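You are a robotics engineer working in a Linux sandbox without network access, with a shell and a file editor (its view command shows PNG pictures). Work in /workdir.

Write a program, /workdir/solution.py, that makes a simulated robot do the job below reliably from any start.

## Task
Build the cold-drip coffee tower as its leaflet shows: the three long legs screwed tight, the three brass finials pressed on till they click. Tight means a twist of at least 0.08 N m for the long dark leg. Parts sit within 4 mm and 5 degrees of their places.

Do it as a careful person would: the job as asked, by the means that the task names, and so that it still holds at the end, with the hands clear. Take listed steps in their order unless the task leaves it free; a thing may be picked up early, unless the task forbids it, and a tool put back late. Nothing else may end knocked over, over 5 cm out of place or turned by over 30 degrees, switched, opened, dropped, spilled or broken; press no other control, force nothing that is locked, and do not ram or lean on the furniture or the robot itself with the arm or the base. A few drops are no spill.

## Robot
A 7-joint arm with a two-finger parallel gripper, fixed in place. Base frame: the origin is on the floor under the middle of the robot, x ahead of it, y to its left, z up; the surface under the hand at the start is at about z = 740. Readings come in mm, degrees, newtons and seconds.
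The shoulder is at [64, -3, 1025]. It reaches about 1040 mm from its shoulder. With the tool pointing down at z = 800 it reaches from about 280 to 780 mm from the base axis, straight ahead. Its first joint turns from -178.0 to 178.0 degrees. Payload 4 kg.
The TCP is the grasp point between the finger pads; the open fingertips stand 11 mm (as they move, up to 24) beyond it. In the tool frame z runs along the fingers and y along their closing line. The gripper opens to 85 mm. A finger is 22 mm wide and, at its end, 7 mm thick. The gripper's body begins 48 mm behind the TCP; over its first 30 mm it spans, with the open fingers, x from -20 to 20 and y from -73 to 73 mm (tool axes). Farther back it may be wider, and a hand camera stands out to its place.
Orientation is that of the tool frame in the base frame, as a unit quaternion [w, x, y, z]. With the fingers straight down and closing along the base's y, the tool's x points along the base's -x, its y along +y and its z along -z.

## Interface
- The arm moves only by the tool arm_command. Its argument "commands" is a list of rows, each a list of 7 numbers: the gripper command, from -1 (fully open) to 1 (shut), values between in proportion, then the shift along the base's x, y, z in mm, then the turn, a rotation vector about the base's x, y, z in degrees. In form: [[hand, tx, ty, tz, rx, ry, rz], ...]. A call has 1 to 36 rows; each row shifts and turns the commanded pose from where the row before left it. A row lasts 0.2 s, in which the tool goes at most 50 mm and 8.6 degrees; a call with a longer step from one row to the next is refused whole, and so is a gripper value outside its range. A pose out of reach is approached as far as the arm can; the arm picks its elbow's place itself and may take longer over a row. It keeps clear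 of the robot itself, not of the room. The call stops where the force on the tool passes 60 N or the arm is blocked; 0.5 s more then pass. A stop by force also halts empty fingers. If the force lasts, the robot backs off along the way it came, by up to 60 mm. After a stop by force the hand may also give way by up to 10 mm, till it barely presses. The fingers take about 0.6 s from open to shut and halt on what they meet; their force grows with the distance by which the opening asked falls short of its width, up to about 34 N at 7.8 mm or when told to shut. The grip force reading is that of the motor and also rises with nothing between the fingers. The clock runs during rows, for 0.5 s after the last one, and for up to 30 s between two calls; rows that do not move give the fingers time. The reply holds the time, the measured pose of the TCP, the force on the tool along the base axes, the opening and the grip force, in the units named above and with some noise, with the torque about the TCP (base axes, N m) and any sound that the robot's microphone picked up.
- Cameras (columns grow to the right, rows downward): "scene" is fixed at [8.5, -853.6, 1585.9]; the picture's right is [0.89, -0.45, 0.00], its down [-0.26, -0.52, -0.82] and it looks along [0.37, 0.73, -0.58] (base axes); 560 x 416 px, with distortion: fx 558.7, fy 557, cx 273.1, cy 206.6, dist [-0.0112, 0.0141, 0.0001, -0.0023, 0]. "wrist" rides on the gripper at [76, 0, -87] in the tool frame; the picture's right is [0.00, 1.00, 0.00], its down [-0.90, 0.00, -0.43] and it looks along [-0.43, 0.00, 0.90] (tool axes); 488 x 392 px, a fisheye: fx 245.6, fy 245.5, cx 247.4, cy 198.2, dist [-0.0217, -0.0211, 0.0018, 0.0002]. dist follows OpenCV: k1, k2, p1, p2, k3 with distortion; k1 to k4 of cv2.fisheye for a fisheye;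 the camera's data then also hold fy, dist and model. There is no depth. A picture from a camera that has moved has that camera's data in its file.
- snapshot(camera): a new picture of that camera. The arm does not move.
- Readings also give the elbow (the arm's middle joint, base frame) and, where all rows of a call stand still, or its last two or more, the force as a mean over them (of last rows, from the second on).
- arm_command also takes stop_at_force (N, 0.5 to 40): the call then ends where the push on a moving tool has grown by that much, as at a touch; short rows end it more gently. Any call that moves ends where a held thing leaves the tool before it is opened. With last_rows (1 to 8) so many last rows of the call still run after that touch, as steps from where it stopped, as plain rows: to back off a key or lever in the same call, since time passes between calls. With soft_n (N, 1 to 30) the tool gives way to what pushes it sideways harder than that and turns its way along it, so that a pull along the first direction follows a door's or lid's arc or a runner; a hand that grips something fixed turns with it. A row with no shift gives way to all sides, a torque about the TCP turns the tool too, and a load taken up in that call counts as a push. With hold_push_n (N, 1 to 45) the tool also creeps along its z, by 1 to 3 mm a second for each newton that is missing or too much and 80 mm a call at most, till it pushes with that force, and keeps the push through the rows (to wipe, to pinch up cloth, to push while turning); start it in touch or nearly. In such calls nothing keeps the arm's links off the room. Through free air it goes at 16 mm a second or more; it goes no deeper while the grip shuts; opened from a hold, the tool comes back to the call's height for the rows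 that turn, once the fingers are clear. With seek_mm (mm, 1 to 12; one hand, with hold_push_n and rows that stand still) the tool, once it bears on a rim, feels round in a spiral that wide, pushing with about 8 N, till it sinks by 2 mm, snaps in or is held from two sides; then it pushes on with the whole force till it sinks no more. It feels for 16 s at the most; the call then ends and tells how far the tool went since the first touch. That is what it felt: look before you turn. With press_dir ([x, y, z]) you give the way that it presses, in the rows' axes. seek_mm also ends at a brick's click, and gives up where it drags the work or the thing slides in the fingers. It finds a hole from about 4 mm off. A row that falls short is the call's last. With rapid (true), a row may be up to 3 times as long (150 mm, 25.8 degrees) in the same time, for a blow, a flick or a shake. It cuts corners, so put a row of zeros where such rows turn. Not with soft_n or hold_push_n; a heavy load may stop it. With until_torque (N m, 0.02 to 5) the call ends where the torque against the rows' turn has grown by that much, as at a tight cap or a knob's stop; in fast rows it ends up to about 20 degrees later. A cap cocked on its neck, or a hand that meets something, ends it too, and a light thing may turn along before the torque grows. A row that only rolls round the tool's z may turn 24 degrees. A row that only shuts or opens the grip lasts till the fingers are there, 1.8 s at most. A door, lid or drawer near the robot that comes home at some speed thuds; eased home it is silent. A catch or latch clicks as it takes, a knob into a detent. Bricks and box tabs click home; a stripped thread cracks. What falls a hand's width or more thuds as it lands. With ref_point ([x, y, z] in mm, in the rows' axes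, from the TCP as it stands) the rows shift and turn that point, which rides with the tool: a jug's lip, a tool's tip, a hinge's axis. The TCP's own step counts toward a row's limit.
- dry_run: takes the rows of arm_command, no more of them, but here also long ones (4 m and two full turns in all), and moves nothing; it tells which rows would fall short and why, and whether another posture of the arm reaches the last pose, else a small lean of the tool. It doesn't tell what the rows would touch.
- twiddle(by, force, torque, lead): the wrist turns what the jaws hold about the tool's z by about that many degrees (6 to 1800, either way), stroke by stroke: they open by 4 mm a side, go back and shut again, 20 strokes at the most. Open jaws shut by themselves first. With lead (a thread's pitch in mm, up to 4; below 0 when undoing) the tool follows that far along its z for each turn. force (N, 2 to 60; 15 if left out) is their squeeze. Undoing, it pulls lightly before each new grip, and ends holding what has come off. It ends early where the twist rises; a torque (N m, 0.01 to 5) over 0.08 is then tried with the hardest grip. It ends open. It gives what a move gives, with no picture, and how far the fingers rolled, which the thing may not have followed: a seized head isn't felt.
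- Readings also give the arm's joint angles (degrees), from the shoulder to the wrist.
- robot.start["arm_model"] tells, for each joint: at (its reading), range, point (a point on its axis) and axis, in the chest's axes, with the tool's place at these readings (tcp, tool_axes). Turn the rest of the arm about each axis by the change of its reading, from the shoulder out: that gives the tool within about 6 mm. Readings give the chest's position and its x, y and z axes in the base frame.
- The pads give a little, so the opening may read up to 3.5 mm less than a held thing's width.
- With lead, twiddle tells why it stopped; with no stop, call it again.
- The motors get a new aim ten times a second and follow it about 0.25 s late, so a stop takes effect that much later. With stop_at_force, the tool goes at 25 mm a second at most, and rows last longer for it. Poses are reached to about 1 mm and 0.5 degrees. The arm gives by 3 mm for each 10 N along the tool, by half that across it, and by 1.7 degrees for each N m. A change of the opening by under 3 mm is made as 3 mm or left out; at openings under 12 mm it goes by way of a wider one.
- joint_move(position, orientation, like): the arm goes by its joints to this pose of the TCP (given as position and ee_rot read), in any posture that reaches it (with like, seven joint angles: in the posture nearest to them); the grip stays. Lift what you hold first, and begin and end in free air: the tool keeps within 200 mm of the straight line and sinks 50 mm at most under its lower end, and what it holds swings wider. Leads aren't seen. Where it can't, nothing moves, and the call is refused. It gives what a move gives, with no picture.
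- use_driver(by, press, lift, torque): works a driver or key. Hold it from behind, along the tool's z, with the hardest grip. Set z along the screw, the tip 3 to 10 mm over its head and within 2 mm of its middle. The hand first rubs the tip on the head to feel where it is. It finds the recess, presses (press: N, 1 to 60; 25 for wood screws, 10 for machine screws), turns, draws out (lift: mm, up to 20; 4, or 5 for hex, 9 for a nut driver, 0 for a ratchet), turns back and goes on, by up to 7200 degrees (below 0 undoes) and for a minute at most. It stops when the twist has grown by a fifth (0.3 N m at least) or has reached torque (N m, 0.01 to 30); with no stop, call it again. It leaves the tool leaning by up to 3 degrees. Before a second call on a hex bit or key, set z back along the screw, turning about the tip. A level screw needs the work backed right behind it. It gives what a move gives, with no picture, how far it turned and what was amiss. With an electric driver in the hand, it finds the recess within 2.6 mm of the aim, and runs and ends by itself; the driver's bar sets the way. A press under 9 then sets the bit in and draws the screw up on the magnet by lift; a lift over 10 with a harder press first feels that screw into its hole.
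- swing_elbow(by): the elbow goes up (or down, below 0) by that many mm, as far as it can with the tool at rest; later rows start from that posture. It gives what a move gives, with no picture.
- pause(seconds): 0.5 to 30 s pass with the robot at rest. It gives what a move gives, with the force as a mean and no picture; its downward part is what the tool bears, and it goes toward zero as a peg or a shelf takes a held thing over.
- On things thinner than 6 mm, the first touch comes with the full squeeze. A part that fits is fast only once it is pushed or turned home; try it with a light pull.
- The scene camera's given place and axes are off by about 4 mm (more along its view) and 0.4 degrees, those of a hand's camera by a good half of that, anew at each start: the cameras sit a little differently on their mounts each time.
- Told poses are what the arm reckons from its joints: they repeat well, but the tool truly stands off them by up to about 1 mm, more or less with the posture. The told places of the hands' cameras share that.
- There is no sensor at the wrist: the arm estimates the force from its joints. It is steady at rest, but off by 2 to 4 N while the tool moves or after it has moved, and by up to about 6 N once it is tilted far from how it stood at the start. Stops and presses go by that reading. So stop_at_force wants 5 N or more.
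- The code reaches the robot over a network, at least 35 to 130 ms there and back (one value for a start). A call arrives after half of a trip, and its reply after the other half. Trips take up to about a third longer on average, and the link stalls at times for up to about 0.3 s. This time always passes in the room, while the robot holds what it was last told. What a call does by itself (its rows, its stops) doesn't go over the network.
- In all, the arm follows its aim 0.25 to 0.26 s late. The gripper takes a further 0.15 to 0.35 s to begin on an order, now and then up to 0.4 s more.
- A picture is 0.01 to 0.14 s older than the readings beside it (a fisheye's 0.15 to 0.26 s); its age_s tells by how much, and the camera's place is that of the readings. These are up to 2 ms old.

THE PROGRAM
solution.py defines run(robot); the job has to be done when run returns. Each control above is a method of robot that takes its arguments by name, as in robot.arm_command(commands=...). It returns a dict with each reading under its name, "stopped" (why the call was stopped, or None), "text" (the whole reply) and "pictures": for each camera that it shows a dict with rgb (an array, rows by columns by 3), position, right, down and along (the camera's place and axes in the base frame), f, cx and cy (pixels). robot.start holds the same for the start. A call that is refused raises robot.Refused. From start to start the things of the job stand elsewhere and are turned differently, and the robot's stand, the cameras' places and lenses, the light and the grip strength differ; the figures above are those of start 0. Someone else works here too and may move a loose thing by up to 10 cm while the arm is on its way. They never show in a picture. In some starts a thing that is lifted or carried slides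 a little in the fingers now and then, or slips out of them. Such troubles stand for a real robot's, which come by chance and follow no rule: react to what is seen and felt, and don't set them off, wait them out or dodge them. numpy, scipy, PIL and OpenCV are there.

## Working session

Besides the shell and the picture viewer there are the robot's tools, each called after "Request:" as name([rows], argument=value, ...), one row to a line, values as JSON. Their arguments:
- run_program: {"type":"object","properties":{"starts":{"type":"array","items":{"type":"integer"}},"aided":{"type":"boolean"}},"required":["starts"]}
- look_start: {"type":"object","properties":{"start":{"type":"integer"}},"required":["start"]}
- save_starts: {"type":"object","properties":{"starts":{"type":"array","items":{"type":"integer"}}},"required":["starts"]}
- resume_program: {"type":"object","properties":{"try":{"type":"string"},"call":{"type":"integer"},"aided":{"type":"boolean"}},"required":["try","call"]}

Start 0 reads:
t: 0.0
position: [263.5, 329.6, 986.8]
ee_rot: [0.0, 0.0, 1.0, 0.0]
wrist_force: [0.0, 0.0, 0.0]
ft_torque: [0.0, 0.0, 0.0]
opening: 85.3
finger_force: 0.0
joint angles: [56.6, 14.3, -1.8, 101.3, 0.5, 64.3, 121.4]
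elbow: [121.9, 84.0, 1433.2]
chest position: [0.0, -0.1, 1024.8]
chest axes: [[1.0, 0.0004, 0.0], [-0.0004, 1.0, 0.0], [0.0, 0.0, 1.0]]
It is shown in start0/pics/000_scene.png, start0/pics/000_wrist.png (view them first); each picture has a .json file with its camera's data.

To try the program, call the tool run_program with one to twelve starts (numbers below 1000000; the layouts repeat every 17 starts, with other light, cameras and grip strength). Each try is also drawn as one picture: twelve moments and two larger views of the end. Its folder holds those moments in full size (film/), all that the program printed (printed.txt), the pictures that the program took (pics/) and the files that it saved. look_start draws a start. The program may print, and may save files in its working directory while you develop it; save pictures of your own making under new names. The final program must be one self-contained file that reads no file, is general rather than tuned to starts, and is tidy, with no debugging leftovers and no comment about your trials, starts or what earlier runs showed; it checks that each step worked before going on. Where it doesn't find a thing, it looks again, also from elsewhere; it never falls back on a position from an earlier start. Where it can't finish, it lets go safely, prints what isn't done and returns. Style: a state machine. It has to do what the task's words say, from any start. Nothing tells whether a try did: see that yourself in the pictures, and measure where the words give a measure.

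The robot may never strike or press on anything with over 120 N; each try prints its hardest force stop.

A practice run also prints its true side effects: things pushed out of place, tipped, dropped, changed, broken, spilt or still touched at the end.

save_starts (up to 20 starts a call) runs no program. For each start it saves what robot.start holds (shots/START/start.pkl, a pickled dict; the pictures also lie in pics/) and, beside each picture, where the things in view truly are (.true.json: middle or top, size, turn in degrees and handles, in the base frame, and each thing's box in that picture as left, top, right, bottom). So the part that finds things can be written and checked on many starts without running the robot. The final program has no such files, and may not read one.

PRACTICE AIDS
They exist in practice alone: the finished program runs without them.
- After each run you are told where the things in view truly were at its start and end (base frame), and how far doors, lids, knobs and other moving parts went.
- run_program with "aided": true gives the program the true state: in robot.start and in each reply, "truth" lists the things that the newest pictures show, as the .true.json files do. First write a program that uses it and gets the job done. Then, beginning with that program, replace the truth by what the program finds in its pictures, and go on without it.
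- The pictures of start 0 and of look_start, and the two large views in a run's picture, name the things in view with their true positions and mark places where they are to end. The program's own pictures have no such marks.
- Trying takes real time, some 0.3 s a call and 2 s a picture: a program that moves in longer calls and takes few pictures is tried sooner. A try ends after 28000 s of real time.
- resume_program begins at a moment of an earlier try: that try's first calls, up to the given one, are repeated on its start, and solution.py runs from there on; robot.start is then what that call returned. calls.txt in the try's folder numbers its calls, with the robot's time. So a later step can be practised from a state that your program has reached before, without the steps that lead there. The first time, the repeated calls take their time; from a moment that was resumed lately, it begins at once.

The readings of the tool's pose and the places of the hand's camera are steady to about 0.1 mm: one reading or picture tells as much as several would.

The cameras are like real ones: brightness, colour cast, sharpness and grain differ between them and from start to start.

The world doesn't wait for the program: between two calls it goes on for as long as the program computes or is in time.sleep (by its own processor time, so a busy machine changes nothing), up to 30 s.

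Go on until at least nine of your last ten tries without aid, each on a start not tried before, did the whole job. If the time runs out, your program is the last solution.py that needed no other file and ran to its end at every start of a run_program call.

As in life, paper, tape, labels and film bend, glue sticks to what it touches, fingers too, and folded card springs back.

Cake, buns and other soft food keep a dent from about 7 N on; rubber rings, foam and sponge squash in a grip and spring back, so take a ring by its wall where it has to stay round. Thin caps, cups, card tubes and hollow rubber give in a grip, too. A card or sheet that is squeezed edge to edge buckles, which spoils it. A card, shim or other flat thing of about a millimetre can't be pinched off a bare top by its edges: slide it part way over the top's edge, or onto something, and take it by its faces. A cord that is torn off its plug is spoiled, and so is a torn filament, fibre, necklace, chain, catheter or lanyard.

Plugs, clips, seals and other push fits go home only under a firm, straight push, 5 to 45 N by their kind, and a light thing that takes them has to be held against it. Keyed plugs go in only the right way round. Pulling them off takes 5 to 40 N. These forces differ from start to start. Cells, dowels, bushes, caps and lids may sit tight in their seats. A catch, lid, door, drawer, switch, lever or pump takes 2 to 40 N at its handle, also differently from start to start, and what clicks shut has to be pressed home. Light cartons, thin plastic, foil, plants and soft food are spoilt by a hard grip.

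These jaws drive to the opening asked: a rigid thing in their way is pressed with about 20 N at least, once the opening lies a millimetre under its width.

```bash
cd /workdir; ls -laR . | head -50; cat start0/pics/*.json; nproc; free -g; python3 -c "import cv2, scipy, numpy; print(cv2.__version__, scipy.__version__, numpy.__version__)"; pip list 2>/dev/null
```

```text
.:
total 16
drwxr-xr-x  4 agent agent 4096 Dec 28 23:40 .
drwxr-xr-x 22 root  root  4096 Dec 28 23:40 ..
drwxr-xr-x  2 agent agent 4096 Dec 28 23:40 pics
drwxr-xr-x  3 agent agent 4096 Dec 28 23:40 start0

./pics:
total 8
drwxr-xr-x 2 agent agent 4096 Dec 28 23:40 .
drwxr-xr-x 4 agent agent 4096 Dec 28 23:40 ..

./start0:
total 12
drwxr-xr-x 3 agent agent 4096 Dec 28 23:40 .
drwxr-xr-x 4 agent agent 4096 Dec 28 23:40 ..
drwxr-xr-x 2 agent agent 4096 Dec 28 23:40 pics

./start0/pics:
total 684
drwxr-xr-x 2 agent agent   4096 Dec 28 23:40 .
drwxr-xr-x 3 agent agent   4096 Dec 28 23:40 ..
-rw-r--r-- 1 agent agent    272 Jan  1  1970 000_scene.json
-rw-r--r-- 1 agent agent 378786 Jan  1  1970 000_scene.png
-rw-r--r-- 1 agent agent    268 Jan  1  1970 000_wrist.json
-rw-r--r-- 1 agent agent 302300 Jan  1  1970 000_wrist.png
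{"position": [8.5, -853.6, 1585.9], "right": [0.8944, -0.4472, 0.0], "down": [-0.2576, -0.5152, -0.8175], "along": [0.3656, 0.7312, -0.576], "f": 558.7, "cx": 273.1, "cy": 206.6, "fy": 557.0, "dist": [-0.0112, 0.0141, 0.0001, -0.0023, 0], "model": "radial", "age_s": 0.06}{"position": [188.2, 329.3, 1074.4], "right": [-0.0, 1.0, 0.0004], "down": [0.9026, -0.0001, 0.4305], "along": [0.4305, 0.0004, -0.9026], "f": 245.6, "cx": 247.4, "cy": 198.2, "fy": 245.5, "dist": [-0.0217, -0.0211, 0.0018, 0.0002], "model": "fisheye", "age_s": 0.183}2
               total        used        free      shared  buff/cache   available
Mem:               3           0           3           0           0           3
Swap:              0           0           0
4.12.0 1.16.1 2.3.5
```

View /workdir/start0/pics/000_scene.png

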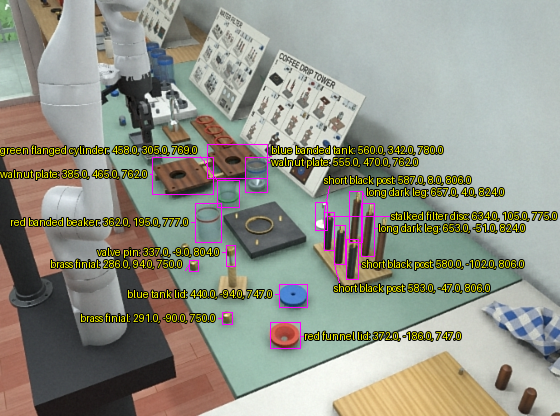

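View /workdir/start0/pics/000_wrist.png

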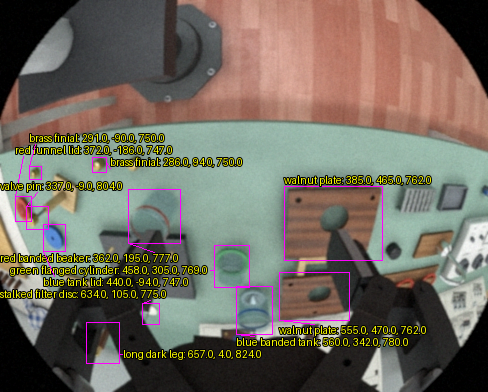

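Request:
save_starts(starts=[0,1,2,3,4,5,6,7,8,9,10,11,12,13,14,15,16])

```text
shots/0: start.pkl, pics/000_scene.true.json, pics/000_wrist.true.json
shots/1: start.pkl, pics/000_scene.true.json, pics/000_wrist.true.json
shots/2: start.pkl, pics/000_scene.true.json, pics/000_wrist.true.json
shots/3: start.pkl, pics/000_scene.true.json, pics/000_wrist.true.json
shots/4: start.pkl, pics/000_scene.true.json, pics/000_wrist.true.json
shots/5: start.pkl, pics/000_scene.true.json, pics/000_wrist.true.json
shots/6: start.pkl, pics/000_scene.true.json, pics/000_wrist.true.json
shots/7: start.pkl, pics/000_scene.true.json, pics/000_wrist.true.json
shots/8: start.pkl, pics/000_scene.true.json, pics/000_wrist.true.json
shots/9: start.pkl, pics/000_scene.true.json, pics/000_wrist.true.json
shots/10: start.pkl, pics/000_scene.true.json, pics/000_wrist.true.json
shots/11: start.pkl, pics/000_scene.true.json, pics/000_wrist.true.json
shots/12: start.pkl, pics/000_scene.true.json, pics/000_wrist.true.json
shots/13: start.pkl, pics/000_scene.true.json, pics/000_wrist.true.json
shots/14: start.pkl, pics/000_scene.true.json, pics/000_wrist.true.json
shots/15: start.pkl, pics/000_scene.true.json, pics/000_wrist.true.json
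shots/16: start.pkl, pics/000_scene.true.json, pics/000_wrist.true.json
```

```bash
cd /workdir; ls -R shots/0; cat shots/0/pics/000_scene.true.json; echo; cat shots/0/pics/000_wrist.true.json; python3 -c "
import pickle
d=pickle.load(open('shots/0/start.pkl','rb'))
for k,v in d.items():
    if k!='pictures': print(k,':',v)
for k,v in d['pictures'].items():
    print(k,{a:(b if a!='rgb' else b.shape) for a,b in v.items()})
"; python3 --version; python3 -c "import torch" ; python3 -c "import sklearn"; python3 -c "import numba"; python3 -c "import matplotlib"; which gcc g++ cc
```

```text
shots/0:
pics
start.pkl

shots/0/pics:
000_scene.json
000_scene.png
000_scene.true.json
000_wrist.json
000_wrist.png
000_wrist.true.json
{"time_s": 0.0, "things": [{"name": "walnut plate", "centre": [385.0, 465.0, 762.0], "size": [150.0, 123.0, 8.0], "yaw": -88.0, "tilt": 0, "foot_top_z": [758.0, 766.0], "box": [152, 157, 213, 194]}, {"name": "walnut plate", "centre": [555.0, 470.0, 762.0], "size": [150.0, 123.0, 8.0], "yaw": -88.0, "tilt": 0, "foot_top_z": [758.0, 766.0], "box": [207, 144, 267, 178]}, {"name": "short black post", "centre": [587.0, 8.0, 806.0], "size": [18.0, 18.0, 104.0], "yaw": -94.0, "tilt": 0, "foot_top_z": [754.0, 858.0], "box": [324, 212, 334, 250]}, {"name": "short black post", "centre": [583.0, -47.0, 806.0], "size": [18.0, 18.0, 104.0], "yaw": -94.0, "tilt": 0, "foot_top_z": [754.0, 858.0], "box": [334, 225, 345, 264]}, {"name": "short black post", "centre": [580.0, -102.0, 806.0], "size": [18.0, 18.0, 104.0], "yaw": -94.0, "tilt": 0, "foot_top_z": [754.0, 858.0], "box": [346, 239, 358, 279]}, {"name": "red banded beaker", "centre": [362.0, 195.0, 777.0], "size": [58.0, 58.0, 75.0], "yaw": 97.0, "tilt": 0, "foot_top_z": [740.0, 815.0], "box": [195, 203, 221, 242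]}, {"name": "red funnel lid", "centre": [372.0, -186.0, 747.0], "size": [58.0, 58.0, 15.0], "yaw": 72.0, "tilt": 0, "foot_top_z": [740.0, 755.0], "box": [270, 322, 300, 348]}, {"name": "green flanged cylinder", "centre": [458.0, 305.0, 769.0], "size": [58.0, 58.0, 58.0], "yaw": 111.0, "tilt": 0, "foot_top_z": [740.0, 798.0], "box": [217, 180, 239, 207]}, {"name": "stalked filter disc", "centre": [634.0, 105.0, 775.0], "size": [38.0, 38.0, 70.0], "yaw": -26.0, "tilt": 0, "foot_top_z": [740.0, 810.0], "box": [315, 202, 327, 230]}, {"name": "blue banded tank", "centre": [560.0, 342.0, 780.0], "size": [60.0, 60.0, 80.0], "yaw": -13.0, "tilt": 0, "foot_top_z": [740.0, 820.0], "box": [245, 157, 267, 192]}, {"name": "blue tank lid", "centre": [440.0, -94.0, 747.0], "size": [60.0, 60.0, 15.0], "yaw": -66.0, "tilt": 0, "foot_top_z": [740.0, 755.0], "box": [279, 284, 307, 307]}, {"name": "valve pin", "centre": [337.0, -9.0, 804.0], "size": [18.0, 18.0, 105.0], "yaw": -118.0, "tilt": 1, "foot_top_z": [752.0, 857.0], "box": [226, 245, 235, 266]}, {"name": "long dark leg", "centre": [657.0, 4.0, 824.0], "size": [18.0, 18.0, 141.0], "yaw": -94.0, "tilt": 0, "foot_top_z": [754.0, 895.0], "box": [349, 191, 362, 242]}, {"name": "brass finial", "centre": [291.0, -90.0, 750.0], "size": [19.0, 19.0, 20.0], "yaw": 9.0, "tilt": 0, "foot_top_z": [740.0, 760.0], "box": [222, 312, 232, 324]}, {"name": "long dark leg", "centre": [653.0, -51.0, 824.0], "size": [18.0, 18.0, 141.0], "yaw": -94.0, "tilt": 0, "foot_top_z": [754.0, 895.0], "box": [361, 203, 374, 256]}, {"name": "brass finial", "centre": [286.0, 94.0, 750.0], "size": [19.0, 19.0, 20.0], "yaw": -138.0, "tilt": 0, "foot_top_z": [740.0, 760.0], "box": [189, 260, 198, 271]}]}
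{"time_s": 0.0, "things": [{"name": "walnut plate", "centre": [385.0, 465.0, 762.0], "size": [150.0, 123.0, 8.0], "yaw": -88.0, "tilt": 0, "foot_top_z": [758.0, 766.0], "box": [284, 186, 382, 260]}, {"name": "walnut plate", "centre": [555.0, 470.0, 762.0], "size": [150.0, 123.0, 8.0], "yaw": -88.0, "tilt": 0, "foot_top_z": [758.0, 766.0], "box": [279, 272, 349, 320]}, {"name": "short black post", "centre": [587.0, 8.0, 806.0], "size": [18.0, 18.0, 104.0], "yaw": -94.0, "tilt": 0, "foot_top_z": [754.0, 858.0]}, {"name": "short black post", "centre": [583.0, -47.0, 806.0], "size": [18.0, 18.0, 104.0], "yaw": -94.0, "tilt": 0, "foot_top_z": [754.0, 858.0]}, {"name": "short black post", "centre": [580.0, -102.0, 806.0], "size": [18.0, 18.0, 104.0], "yaw": -94.0, "tilt": 0, "foot_top_z": [754.0, 858.0]}, {"name": "red banded beaker", "centre": [362.0, 195.0, 777.0], "size": [58.0, 58.0, 75.0], "yaw": 97.0, "tilt": 0, "foot_top_z": [740.0, 815.0], "box": [128, 189, 180, 243]}, {"name": "red funnel lid", "centre": [372.0, -186.0, 747.0], "size": [58.0, 58.0, 15.0], "yaw": 72.0, "tilt": 0, "foot_top_z": [740.0, 755.0], "box": [15, 196, 31, 221]}, {"name": "green flanged cylinder", "centre": [458.0, 305.0, 769.0], "size": [58.0, 58.0, 58.0], "yaw": 111.0, "tilt": 0, "foot_top_z": [740.0, 798.0], "box": [214, 245, 249, 287]}, {"name": "stalked filter disc", "centre": [634.0, 105.0, 775.0], "size": [38.0, 38.0, 70.0], "yaw": -26.0, "tilt": 0, "foot_top_z": [740.0, 810.0], "box": [142, 303, 159, 324]}, {"name": "blue banded tank", "centre": [560.0, 342.0, 780.0], "size": [60.0, 60.0, 80.0], "yaw": -13.0, "tilt": 0, "foot_top_z": [740.0, 820.0], "box": [236, 286, 272, 334]}, {"name": "blue tank lid", "centre": [440.0, -94.0, 747.0], "size": [60.0, 60.0, 15.0], "yaw": -66.0, "tilt": 0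, "foot_top_z": [740.0, 755.0], "box": [43, 224, 65, 251]}, {"name": "valve pin", "centre": [337.0, -9.0, 804.0], "size": [18.0, 18.0, 105.0], "yaw": -118.0, "tilt": 1, "foot_top_z": [752.0, 857.0], "box": [26, 206, 48, 229]}, {"name": "long dark leg", "centre": [657.0, 4.0, 824.0], "size": [18.0, 18.0, 141.0], "yaw": -94.0, "tilt": 0, "foot_top_z": [754.0, 895.0], "box": [86, 322, 119, 363]}, {"name": "brass finial", "centre": [291.0, -90.0, 750.0], "size": [19.0, 19.0, 20.0], "yaw": 9.0, "tilt": 0, "foot_top_z": [740.0, 760.0], "box": [29, 166, 41, 179]}, {"name": "long dark leg", "centre": [653.0, -51.0, 824.0], "size": [18.0, 18.0, 141.0], "yaw": -94.0, "tilt": 0, "foot_top_z": [754.0, 895.0]}, {"name": "brass finial", "centre": [286.0, 94.0, 750.0], "size": [19.0, 19.0, 20.0], "yaw": -138.0, "tilt": 0, "foot_top_z": [740.0, 760.0], "box": [92, 157, 106, 172]}]}stopped : None
text : t: 0.0
position: [263.5, 329.6, 986.8]
ee_rot: [0.0, 0.0, 1.0, 0.0]
wrist_force: [0.0, 0.0, 0.0]
ft_torque: [0.0, 0.0, 0.0]
opening: 85.3
finger_force: 0.0
joint angles: [56.6, 14.3, -1.8, 101.3, 0.5, 64.3, 121.4]
elbow: [121.9, 84.0, 1433.2]
chest position: [0.0, -0.1, 1024.8]
chest axes: [[1.0, 0.0004, 0.0], [-0.0004, 1.0, 0.0], [0.0, 0.0, 1.0]]
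t : 0.0
position : [263.5, 329.6, 986.8]
ee_rot : [0.0, 0.0, 1.0, 0.0]
wrist_force : [0.0, 0.0, 0.0]
ft_torque : [0.0, 0.0, 0.0]
opening : 85.3
finger_force : 0.0
joint angles : [56.6, 14.3, -1.8, 101.3, 0.5, 64.3, 121.4]
elbow : [121.9, 84.0, 1433.2]
chest position : [0.0, -0.1, 1024.8]
chest axes : [[1.0, 0.0004, 0.0], [-0.0004, 1.0, 0.0], [0.0, 0.0, 1.0]]
arm_model : {'at': [56.62, 14.34, -1.84, 101.35, 0.52, 64.29, 121.36], 'range': [[-175.0, 175.0], [-126.0, 126.0], [-175.0, 175.0], [2.0, 145.0], [-175.0, 175.0], [-117.0, 117.0], [-175.0, 175.0]], 'point': [[60.0, 0.0, -128.4], [64.5, -3.0, 0.0], [98.5, 37.0, 203.8], [121.7, 83.9, 407.7], [214.1, 247.6, 317.4], [263.7, 329.2, 271.5], [263.6, 329.3, 104.1]], 'axis': [[0.0, 0.0, 1.0], [-0.835, 0.5502, 0.0], [-0.1363, -0.2068, -0.9689], [-0.8517, 0.5241, 0.0079], [-0.4694, -0.7694, 0.4333], [-0.8537, 0.5207, -0.0002], [-0.0005, -0.0003, 1.0]], 'slides': [False, False, False, False, False, False, False], 'tcp': [263.7, 329.3, -38.0], 'tool_axes': [[-1.0, 0.0003, -0.0005], [0.0003, 1.0, 0.0003], [0.0005, 0.0003, -1.0]]}
scene {'position': array([   8.5, -853.6, 1585.9]), 'right': array([ 0.8944, -0.4472,  0.    ]), 'down': array([-0.2576, -0.5152, -0.8175]), 'along': array([ 0.3656,  0.7312, -0.576 ]), 'f': 558.7, 'cx': 273.1, 'cy': 206.6, 'fy': 557.0, 'dist': array([-0.0112,  0.0141,  0.0001, -0.0023,  0.    ]), 'model': 'radial', 'age_s': 0.06, 'rgb': (416, 560, 3)}
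wrist {'position': array([ 188.2,  329.3, 1074.4]), 'right': array([-0.e+00,  1.e+00,  4.e-04]), 'down': array([ 9.026e-01, -1.000e-04,  4.305e-01]), 'along': array([ 4.305e-01,  4.000e-04, -9.026e-01]), 'f': 245.6, 'cx': 247.4, 'cy': 198.2, 'fy': 245.5, 'dist': array([-0.0217, -0.0211,  0.0018,  0.0002]), 'model': 'fisheye', 'age_s': 0.183, 'rgb': (392, 488, 3)}
Python 3.13.15Traceback (most recent call last):
  File "<string>", line 1, in <module>
    import torch
ModuleNotFoundError: No module named 'torch'
Traceback (most recent call last):
  File "<string>", line 1, in <module>
    import sklearn
ModuleNotFoundError: No module named 'sklearn'
Traceback (most recent call last):
  File "<string>", line 1, in <module>
    import numba
ModuleNotFoundError: No module named 'numba'
Traceback (most recent call last):
  File "<string>", line 1, in <module>
    import matplotlib
ModuleNotFoundError: No module named 'matplotlib'
which: no gcc in (/usr/local/sbin:/usr/local/bin:/usr/sbin:/usr/bin:/sbin:/bin)
which: no g++ in (/usr/local/sbin:/usr/local/bin:/usr/sbin:/usr/bin:/sbin:/bin)
which: no cc in (/usr/local/sbin:/usr/local/bin:/usr/sbin:/usr/bin:/sbin:/bin)
```

```bash
cd /workdir; mkdir -p tmp; python3 -c "
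import cv2, numpy as np
im=cv2.imread('shots/0/pics/000_scene.png')
cv2.imwrite('tmp/a.png',cv2.resize(im[20:380,120:440],None,fx=4,fy=4,interpolation=cv2.INTER_CUBIC))
ims=[cv2.imread(f'shots/{i}/pics/000_scene.png') for i in range(1,17)]
print([i.shape for i in ims])
for k in range(2):
    rows=[np.hstack([cv2.resize(x,(560,416)) for x in ims[k*8+r*3:k*8+r*3+3]]) for r in range(2)]
    cv2.imwrite(f'tmp/m{k}.png',np.vstack(rows))
"
```

```text
[(416, 560, 3), (416, 560, 3), (416, 560, 3), (416, 560, 3), (416, 560, 3), (416, 560, 3), (416, 560, 3), (416, 560, 3), (416, 560, 3), (416, 560, 3), (416, 560, 3), (416, 560, 3), (416, 560, 3), (416, 560, 3), (416, 560, 3), (416, 560, 3)]
```

View /workdir/tmp/a.png

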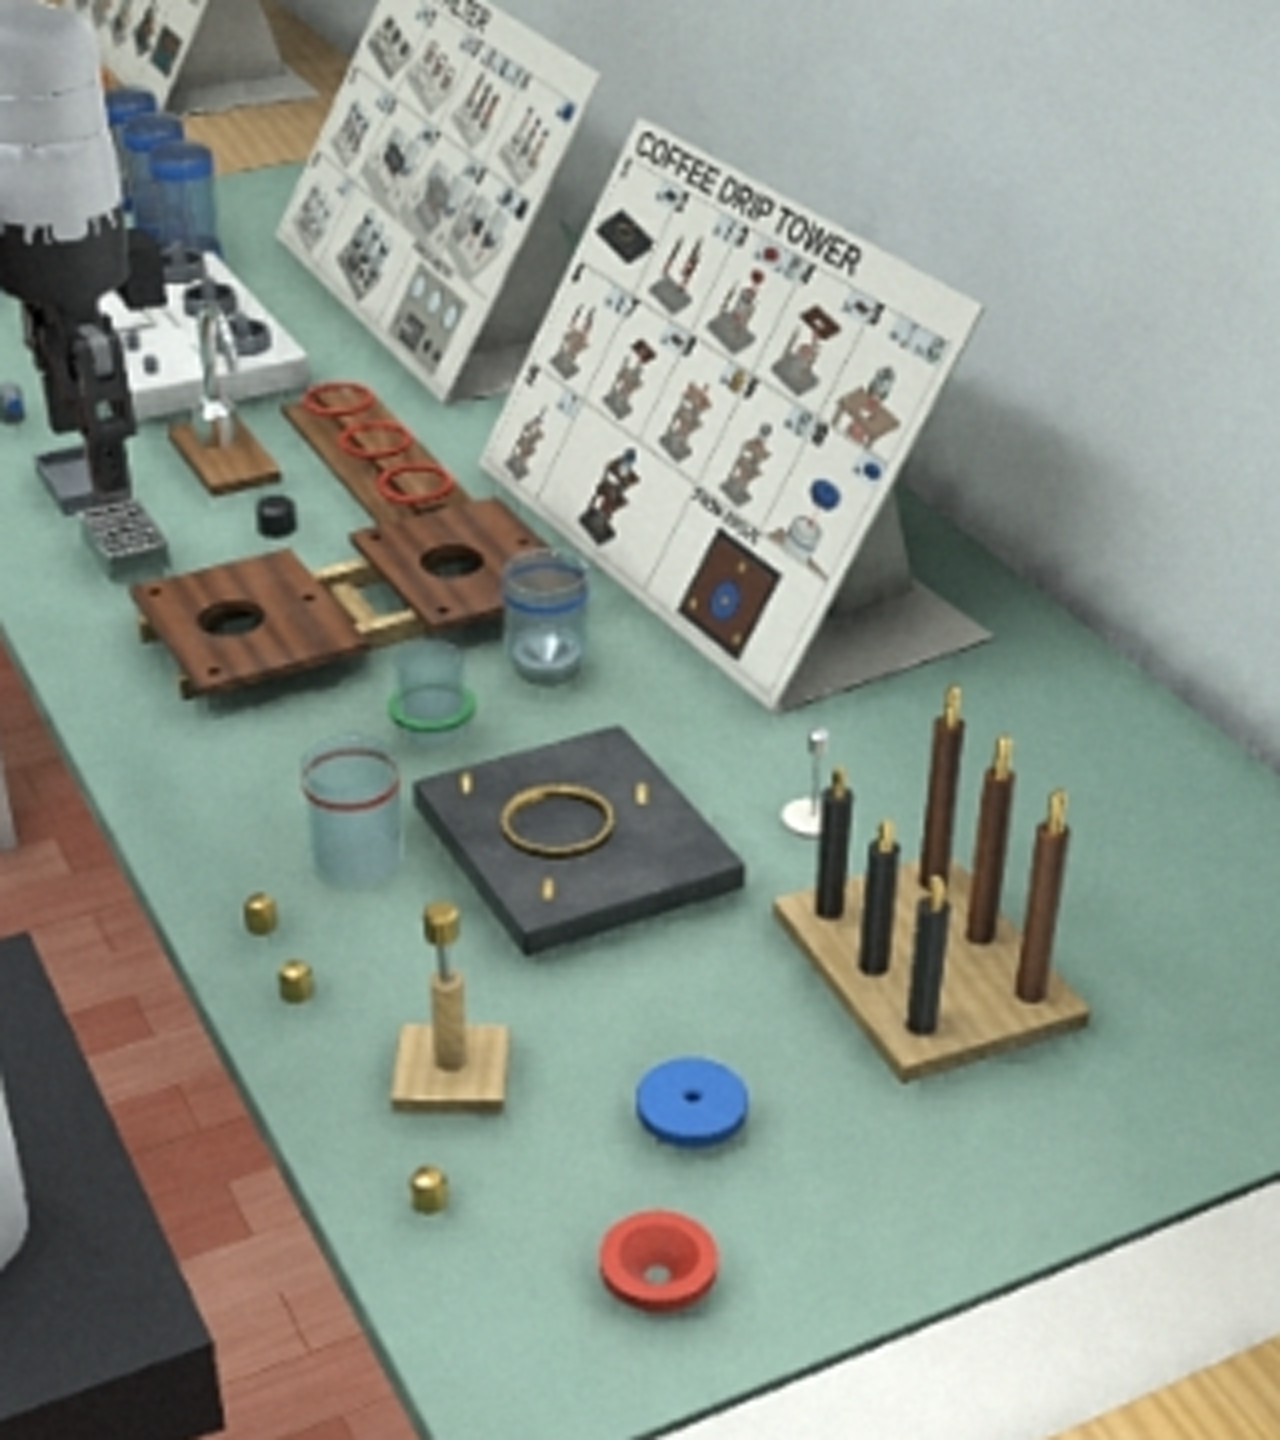

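View /workdir/tmp/m0.png

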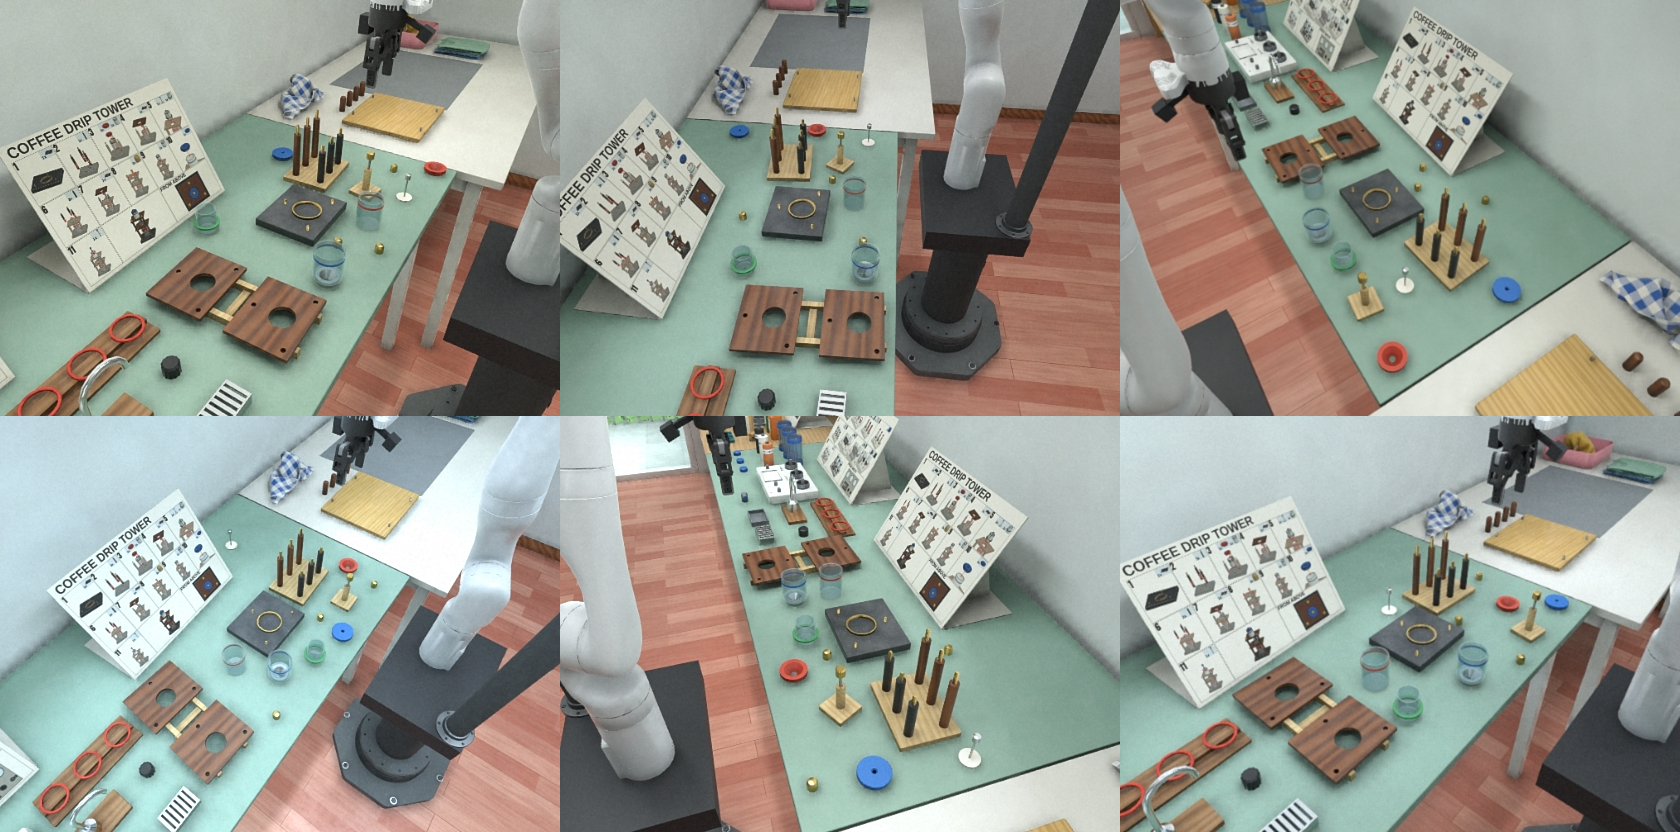

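```bash
cd /workdir; python3 -c "
import json,pickle
for i in range(17):
    d=pickle.load(open(f'shots/{i}/start.pkl','rb'))
    print('==',i,d['position'],d['ee_rot'],d['joint angles'],d['chest position'],d['chest axes'][0], 'scene',d['pictures']['scene']['position'],d['pictures']['scene']['f'],'wrist',d['pictures']['wrist']['f'],d['pictures']['wrist']['model'],d['pictures']['wrist']['rgb'].shape, d['pictures']['wrist']['position']-d['position'],d['pictures']['wrist']['along'])
    t=json.load(open(f'shots/{i}/pics/000_scene.true.json'))['things']
    print('; '.join(f\"{x['name']} {[int(v) for v in x['centre']]} {int(x['yaw'])}\" for x in t))
"
```

```text
== 0 [263.5, 329.6, 986.8] [0.0, 0.0, 1.0, 0.0] [56.6, 14.3, -1.8, 101.3, 0.5, 64.3, 121.4] [0.0, -0.1, 1024.8] [1.0, 0.0004, 0.0] scene [   8.5 -853.6 1585.9] 558.7 wrist 245.6 fisheye (392, 488, 3) [-75.3  -0.3  87.6] [ 4.305e-01  4.000e-04 -9.026e-01]
walnut plate [385, 465, 762] -88; walnut plate [555, 470, 762] -88; short black post [587, 8, 806] -94; short black post [583, -47, 806] -94; short black post [580, -102, 806] -94; red banded beaker [362, 195, 777] 97; red funnel lid [372, -186, 747] 72; green flanged cylinder [458, 305, 769] 111; stalked filter disc [634, 105, 775] -26; blue banded tank [560, 342, 780] -13; blue tank lid [440, -94, 747] -66; valve pin [337, -9, 804] -118; long dark leg [657, 4, 824] -94; brass finial [291, -90, 750] 9; long dark leg [653, -51, 824] -94; brass finial [286, 94, 750] -138
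== 1 [454.7, -69.5, 1045.3] [0.0, 0.0, 1.0, -0.001] [44.4, 33.6, 90.2, 93.1, -33.6, 87.5, -132.5] [-0.1, 0.0, 1024.9] [1.0, 0.0004, 0.0] scene [ 136.3  868.3 1385.7] 466.3 wrist 245.6 fisheye (392, 488, 3) [-76.    0.2  87.5] [ 0.4303  0.0013 -0.9027]
walnut plate [420, 397, 762] -88; walnut plate [590, 403, 762] -88; short black post [565, -48, 806] -88; short black post [567, -103, 806] -88; short black post [569, -158, 806] -88; red banded beaker [398, 38, 777] 177; red funnel lid [337, -281, 747] 66; green flanged cylinder [693, 248, 769] -39; stalked filter disc [364, -112, 775] -173; blue banded tank [394, 251, 780] 169; blue tank lid [725, -128, 747] 26; valve pin [454, -81, 804] -99; long dark leg [634, -46, 824] -88; brass finial [340, 113, 750] -139; long dark leg [637, -101, 824] -88; brass finial [432, -223, 750] 161
== 2 [412.8, -211.7, 1093.0] [0.0, -0.001, 1.0, 0.0] [-5.6, 14.5, 34.1, 83.1, -8.1, 84.9, -140.3] [-0.0, 0.2, 1024.6] [1.0, 0.0004, 0.0] scene [ 309.3  965.3 1518. ] 437.7 wrist 245.6 fisheye (392, 488, 3) [-76.4  -0.1  87.8] [ 4.296e-01  8.000e-04 -9.030e-01]
walnut plate [321, 504, 762] -88; walnut plate [491, 511, 762] -88; short black post [503, 36, 806] -85; short black post [508, -19, 806] -85; short black post [513, -73, 806] -85; red banded beaker [349, 135, 777] -174; red funnel lid [491, -185, 747] -5; green flanged cylinder [576, 379, 769] -114; stalked filter disc [326, -144, 775] 161; blue banded tank [307, 369, 780] 57; blue tank lid [732, -149, 747] -60; valve pin [400, -22, 804] -118; long dark leg [573, 42, 824] -85; brass finial [414, 52, 750] 39; long dark leg [578, -12, 824] -85; brass finial [315, 274, 750] -146
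== 3 [301.3, 347.4, 1040.7] [0.0, -0.001, 1.0, -0.001] [54.0, 16.5, -1.5, 88.0, 0.4, 75.7, 124.6] [-0.0, -0.0, 1024.7] [1.0, 0.0004, 0.0] scene [ 226.7 -340.3 1571.1] 435.0 wrist 245.6 fisheye (392, 488, 3) [-76.1   0.3  87.7] [ 4.302e-01 -7.000e-04 -9.027e-01]
walnut plate [462, 553, 762] -91; walnut plate [632, 550, 762] -91; short black post [592, 135, 806] -84; short black post [597, 81, 806] -84; short black post [603, 26, 806] -84; red banded beaker [463, 424, 777] 179; red funnel lid [398, -58, 747] -87; green flanged cylinder [422, 185, 769] -99; stalked filter disc [507, 64, 775] -122; blue banded tank [410, 284, 780] 158; blue tank lid [682, -64, 747] 143; valve pin [412, 70, 804] -97; long dark leg [662, 142, 824] -84; brass finial [814, 160, 750] 113; long dark leg [667, 88, 824] -84; brass finial [748, 343, 750] -172
== 4 [444.4, -94.5, 1089.7] [0.0, 0.0, 1.0, 0.0] [15.9, 12.6, 38.4, 86.5, -7.8, 83.6, -157.3] [0.1, 0.0, 1024.9] [1.0, 0.0, 0.0] scene [ 106.8  661.2 1620.3] 376.5 wrist 245.6 fisheye (392, 488, 3) [-75.6   0.2  87.3] [ 0.4302 -0.0021 -0.9027]
walnut plate [385, 533, 762] -94; walnut plate [555, 522, 762] -94; short black post [466, 57, 806] -87; short black post [469, 2, 806] -87; short black post [472, -53, 806] -87; red banded beaker [471, 349, 777] 24; red funnel lid [411, -134, 747] 26; green flanged cylinder [320, 203, 769] 118; stalked filter disc [771, 9, 775] 43; blue banded tank [365, 300, 780] 174; blue tank lid [298, 94, 747] 1; valve pin [352, -9, 804] -89; long dark leg [535, 61, 824] -87; brass finial [305, 396, 750] 29; long dark leg [539, 6, 824] -87; brass finial [309, -114, 750] 71
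== 5 [286.8, 359.5, 1071.1] [0.0, -0.001, 1.0, 0.0] [57.1, 15.8, -0.7, 83.2, 0.2, 81.0, 122.3] [-0.0, -0.1, 1024.8] [1.0, 0.0004, 0.0] scene [ 238.7 -524.5 1438.9] 453.0 wrist 245.6 fisheye (392, 488, 3) [-76.2   0.3  87.8] [ 0.4307  0.0014 -0.9025]
walnut plate [378, 504, 762] -86; walnut plate [548, 515, 762] -86; short black post [513, 13, 806] -91; short black post [512, -42, 806] -91; short black post [510, -97, 806] -91; red banded beaker [503, 360, 777] 71; red funnel lid [350, 118, 747] 116; green flanged cylinder [399, 209, 769] 8; stalked filter disc [596, -169, 775] -166; blue banded tank [409, 356, 780] 162; blue tank lid [425, -150, 747] -87; valve pin [413, 1, 804] -63; long dark leg [582, 12, 824] -91; brass finial [429, 144, 750] -75; long dark leg [581, -43, 824] -91; brass finial [321, -139, 750] -115
== 6 [452.6, -79.8, 1066.8] [0.0, 0.0, 1.0, 0.0] [15.5, 13.6, 35.2, 89.1, -7.9, 79.8, -159.7] [-0.1, -0.1, 1025.0] [1.0, 0.0004, 0.0] scene [  42.9  754.7 1413. ] 461.7 wrist 245.6 fisheye (392, 488, 3) [-76.1  -0.2  87.9] [ 0.4294 -0.     -0.9031]
walnut plate [453, 411, 762] -90; walnut plate [623, 410, 762] -90; short black post [582, -37, 806] -94; short black post [578, -92, 806] -94; short black post [575, -147, 806] -94; red banded beaker [516, 260, 777] -85; red funnel lid [450, -166, 747] 107; green flanged cylinder [411, 283, 769] -110; stalked filter disc [664, 49, 775] 22; blue banded tank [374, 123, 780] 113; blue tank lid [359, -257, 747] 112; valve pin [358, -102, 804] -98; long dark leg [652, -41, 824] -94; brass finial [578, -233, 750] 41; long dark leg [648, -96, 824] -94; brass finial [321, 4, 750] -171
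== 7 [542.4, 29.5, 989.9] [0.0, -0.001, 1.0, 0.0] [-27.0, 35.9, -53.1, 81.5, 28.8, 76.8, 152.7] [-0.2, -0.1, 1024.8] [1.0, 0.0004, 0.0] scene [ 153.3  831.1 1486. ] 406.6 wrist 245.6 fisheye (392, 488, 3) [-75.3  -0.3  87.8] [ 4.290e-01 -5.000e-04 -9.033e-01]
walnut plate [428, 517, 762] -93; walnut plate [598, 508, 762] -93; short black post [524, 40, 806] -96; short black post [518, -15, 806] -96; short black post [512, -70, 806] -96; red banded beaker [632, 223, 777] -8; red funnel lid [430, -77, 747] 155; green flanged cylinder [383, 336, 769] 164; stalked filter disc [695, 5, 775] -104; blue banded tank [281, 386, 780] 122; blue tank lid [331, -63, 747] -11; valve pin [365, 23, 804] -100; long dark leg [594, 32, 824] -96; brass finial [503, -137, 750] -163; long dark leg [588, -22, 824] -96; brass finial [343, 212, 750] 43
== 8 [214.4, -406.5, 1027.6] [0.0, 0.001, 1.0, 0.0] [-68.6, 18.4, 1.1, 87.7, -0.4, 73.9, -110.4] [-0.0, 0.1, 1024.9] [1.0, -0.0002, 0.0] scene [ 984.4  558.9 1410.1] 457.2 wrist 245.6 fisheye (392, 488, 3) [-75.    0.2  87.7] [ 0.4308 -0.0011 -0.9024]
walnut plate [706, 111, 762] -133; walnut plate [830, -5, 762] -133; short black post [493, -284, 806] -130; short black post [458, -326, 806] -130; short black post [423, -369, 806] -130; red banded beaker [406, -168, 777] -152; red funnel lid [616, -525, 747] -114; green flanged cylinder [660, -31, 769] 23; stalked filter disc [423, -498, 775] 6; blue banded tank [471, -42, 780] -38; blue tank lid [256, -405, 747] 131; valve pin [309, -219, 804] -158; long dark leg [547, -328, 824] -130; brass finial [506, -108, 750] -148; long dark leg [512, -371, 824] -130; brass finial [587, -441, 750] 12
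== 9 [434.6, 326.0, 1049.5] [0.0, -0.001, 1.0, 0.0] [40.9, 26.1, 0.0, 71.8, 0.0, 82.0, 139.2] [-0.0, 0.1, 1024.8] [1.0, 0.0004, 0.0] scene [ -37.8 -354.9 1394.3] 558.7 wrist 245.6 fisheye (392, 488, 3) [-75.3   0.2  87.7] [ 0.4313  0.     -0.9022]
walnut plate [538, 521, 762] -99; walnut plate [706, 495, 762] -99; short black post [670, 43, 806] -101; short black post [659, -11, 806] -101; short black post [649, -65, 806] -101; red banded beaker [735, 346, 777] 84; red funnel lid [629, -182, 747] -27; green flanged cylinder [611, 332, 769] 168; stalked filter disc [817, -67, 775] -2; blue banded tank [491, 366, 780] 173; blue tank lid [463, -97, 747] 171; valve pin [492, 114, 804] -89; long dark leg [738, 30, 824] -101; brass finial [516, 224, 750] 79; long dark leg [728, -25, 824] -101; brass finial [749, 156, 750] 69
== 10 [459.0, -21.8, 1076.9] [0.0, -0.001, 1.0, 0.0] [124.1, -43.2, 79.3, 88.4, 42.8, 98.5, 139.1] [-0.0, -0.2, 1024.9] [1.0, 0.0004, 0.0] scene [ 204.8 -479.9 1610.5] 457.3 wrist 245.6 fisheye (392, 488, 3) [-76.   -0.1  87.9] [ 0.4302  0.0011 -0.9027]
walnut plate [507, 436, 762] -99; walnut plate [675, 410, 762] -99; short black post [660, -50, 806] -90; short black post [660, -105, 806] -90; short black post [660, -160, 806] -90; red banded beaker [680, 272, 777] -114; red funnel lid [827, -256, 747] 87; green flanged cylinder [494, 99, 769] -50; stalked filter disc [833, 15, 775] 110; blue banded tank [484, 1, 780] -134; blue tank lid [529, -300, 747] -13; valve pin [525, -103, 804] -104; long dark leg [730, -50, 824] -90; brass finial [536, -214, 750] -85; long dark leg [730, -105, 824] -90; brass finial [696, -248, 750] 125
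== 11 [485.9, -243.1, 1042.5] [-0.001, 0.0, 1.0, 0.0] [-8.5, 27.5, 35.5, 75.1, -15.6, 82.3, -137.0] [-0.3, -0.0, 1024.7] [1.0, -0.0002, 0.0] scene [ 695.4  495.9 1588.6] 428.5 wrist 245.6 fisheye (392, 488, 3) [-75.5   0.4  87.9] [ 4.288e-01 -9.000e-04 -9.034e-01]
walnut plate [692, 120, 762] -125; walnut plate [831, 22, 762] -125; short black post [506, -280, 806] -135; short black post [468, -319, 806] -135; short black post [429, -358, 806] -135; red banded beaker [710, -248, 777] -44; red funnel lid [652, -477, 747] -88; green flanged cylinder [721, -77, 769] -157; stalked filter disc [390, -475, 775] 43; blue banded tank [420, -131, 780] 108; blue tank lid [263, -361, 747] -49; valve pin [371, -225, 804] -118; long dark leg [556, -329, 824] -135; brass finial [301, -168, 750] -4; long dark leg [517, -368, 824] -135; brass finial [619, -30, 750] -73
== 12 [453.8, -299.0, 1029.9] [0.0, -0.001, 1.0, 0.0] [-22.6, 27.0, 24.2, 75.9, -10.9, 79.4, -133.4] [-0.1, -0.1, 1024.7] [1.0, 0.0004, 0.0] scene [  55.2  628.9 1605. ] 413.5 wrist 245.6 fisheye (392, 488, 3) [-76.1  -0.4  87.3] [ 0.4301  0.0024 -0.9028]
walnut plate [487, 544, 762] -99; walnut plate [654, 517, 762] -99; short black post [658, 46, 806] -91; short black post [657, -9, 806] -91; short black post [656, -64, 806] -91; red banded beaker [716, 353, 777] 172; red funnel lid [687, -216, 747] -84; green flanged cylinder [487, 132, 769] 10; stalked filter disc [580, -138, 775] -33; blue banded tank [488, 302, 780] 53; blue tank lid [551, -59, 747] -12; valve pin [455, 16, 804] -71; long dark leg [728, 45, 824] -91; brass finial [415, -116, 750] 34; long dark leg [727, -10, 824] -91; brass finial [783, 237, 750] -39
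== 13 [285.1, 327.9, 982.7] [-0.001, 0.001, 1.0, 0.0] [54.5, 15.9, -1.0, 99.9, 0.2, 64.2, 124.3] [0.0, 0.0, 1024.7] [1.0, 0.0004, 0.0] scene [ -61.6 -650.3 1717.2] 558.7 wrist 245.6 fisheye (392, 488, 3) [-76.    0.3  88.1] [ 0.4286 -0.0028 -0.9035]
walnut plate [423, 458, 762] -88; walnut plate [593, 463, 762] -88; short black post [538, 2, 806] -85; short black post [543, -53, 806] -85; short black post [549, -107, 806] -85; red banded beaker [570, 314, 777] -40; red funnel lid [756, -85, 747] -83; green flanged cylinder [412, 290, 769] 90; stalked filter disc [488, -188, 775] -71; blue banded tank [394, 180, 780] -88; blue tank lid [417, -107, 747] -7; valve pin [382, 3, 804] -104; long dark leg [608, 9, 824] -85; brass finial [717, 59, 750] -152; long dark leg [613, -46, 824] -85; brass finial [451, 26, 750] 23
== 14 [433.2, 277.6, 987.7] [0.0, 0.0, 1.0, 0.0] [28.0, 24.8, -12.6, 86.5, 5.6, 69.4, 138.5] [0.1, 0.1, 1024.8] [1.0, 0.0004, 0.0] scene [   6.9 -858.  1671.1] 558.7 wrist 245.6 fisheye (392, 488, 3) [-75.7   0.3  87.4] [ 0.4296 -0.0019 -0.903 ]
walnut plate [455, 389, 762] -91; walnut plate [625, 386, 762] -91; short black post [596, -46, 806] -83; short black post [603, -101, 806] -83; short black post [610, -155, 806] -83; red banded beaker [650, 246, 777] 172; red funnel lid [465, -307, 747] 110; green flanged cylinder [409, 116, 769] 30; stalked filter disc [847, -121, 775] -1; blue banded tank [474, 261, 780] -170; blue tank lid [429, -184, 747] 175; valve pin [439, -99, 804] -76; long dark leg [665, -37, 824] -83; brass finial [457, 15, 750] 114; long dark leg [672, -92, 824] -83; brass finial [517, -113, 750] 40
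== 15 [281.3, 363.8, 1050.9] [0.0, -0.001, 1.0, 0.0] [57.1, 16.5, -2.0, 86.0, 0.6, 77.5, 121.0] [0.2, 0.0, 1024.9] [1.0, 0.0, 0.0] scene [  88.3 -192.4 1610.1] 470.1 wrist 245.6 fisheye (392, 488, 3) [-75.5  -0.1  87.6] [ 0.4309  0.0011 -0.9023]
walnut plate [465, 505, 762] -89; walnut plate [635, 508, 762] -89; short black post [595, 4, 806] -79; short black post [606, -50, 806] -79; short black post [617, -104, 806] -79; red banded beaker [480, 374, 777] 79; red funnel lid [508, -158, 747] -132; green flanged cylinder [399, 120, 769] -50; stalked filter disc [724, 163, 775] -105; blue banded tank [378, 334, 780] -29; blue tank lid [403, -77, 747] -40; valve pin [510, -64, 804] -104; long dark leg [664, 18, 824] -79; brass finial [437, -167, 750] 72; long dark leg [675, -36, 824] -79; brass finial [726, 82, 750] -121
== 16 [364.4, 300.7, 1052.1] [0.0, 0.0, 1.0, 0.0] [41.2, 16.8, -4.4, 85.4, 1.3, 77.9, 134.2] [0.2, 0.1, 1024.7] [1.0, 0.0004, 0.0] scene [  28.5 -384.3 1428.2] 528.7 wrist 245.6 fisheye (392, 488, 3) [-75.5  -0.2  87.7] [ 4.332e-01 -7.000e-04 -9.012e-01]
walnut plate [460, 587, 762] -101; walnut plate [626, 553, 762] -101; short black post [591, 81, 806] -93; short black post [589, 26, 806] -93; short black post [586, -29, 806] -93; red banded beaker [656, 407, 777] -154; red funnel lid [426, 93, 747] -167; green flanged cylinder [421, 413, 769] 152; stalked filter disc [704, 188, 775] 0; blue banded tank [379, 265, 780] 108; blue tank lid [498, -117, 747] -133; valve pin [443, -19, 804] -116; long dark leg [661, 78, 824] -93; brass finial [658, 267, 750] 48; long dark leg [658, 23, 824] -93; brass finial [753, -96, 750] -24
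```

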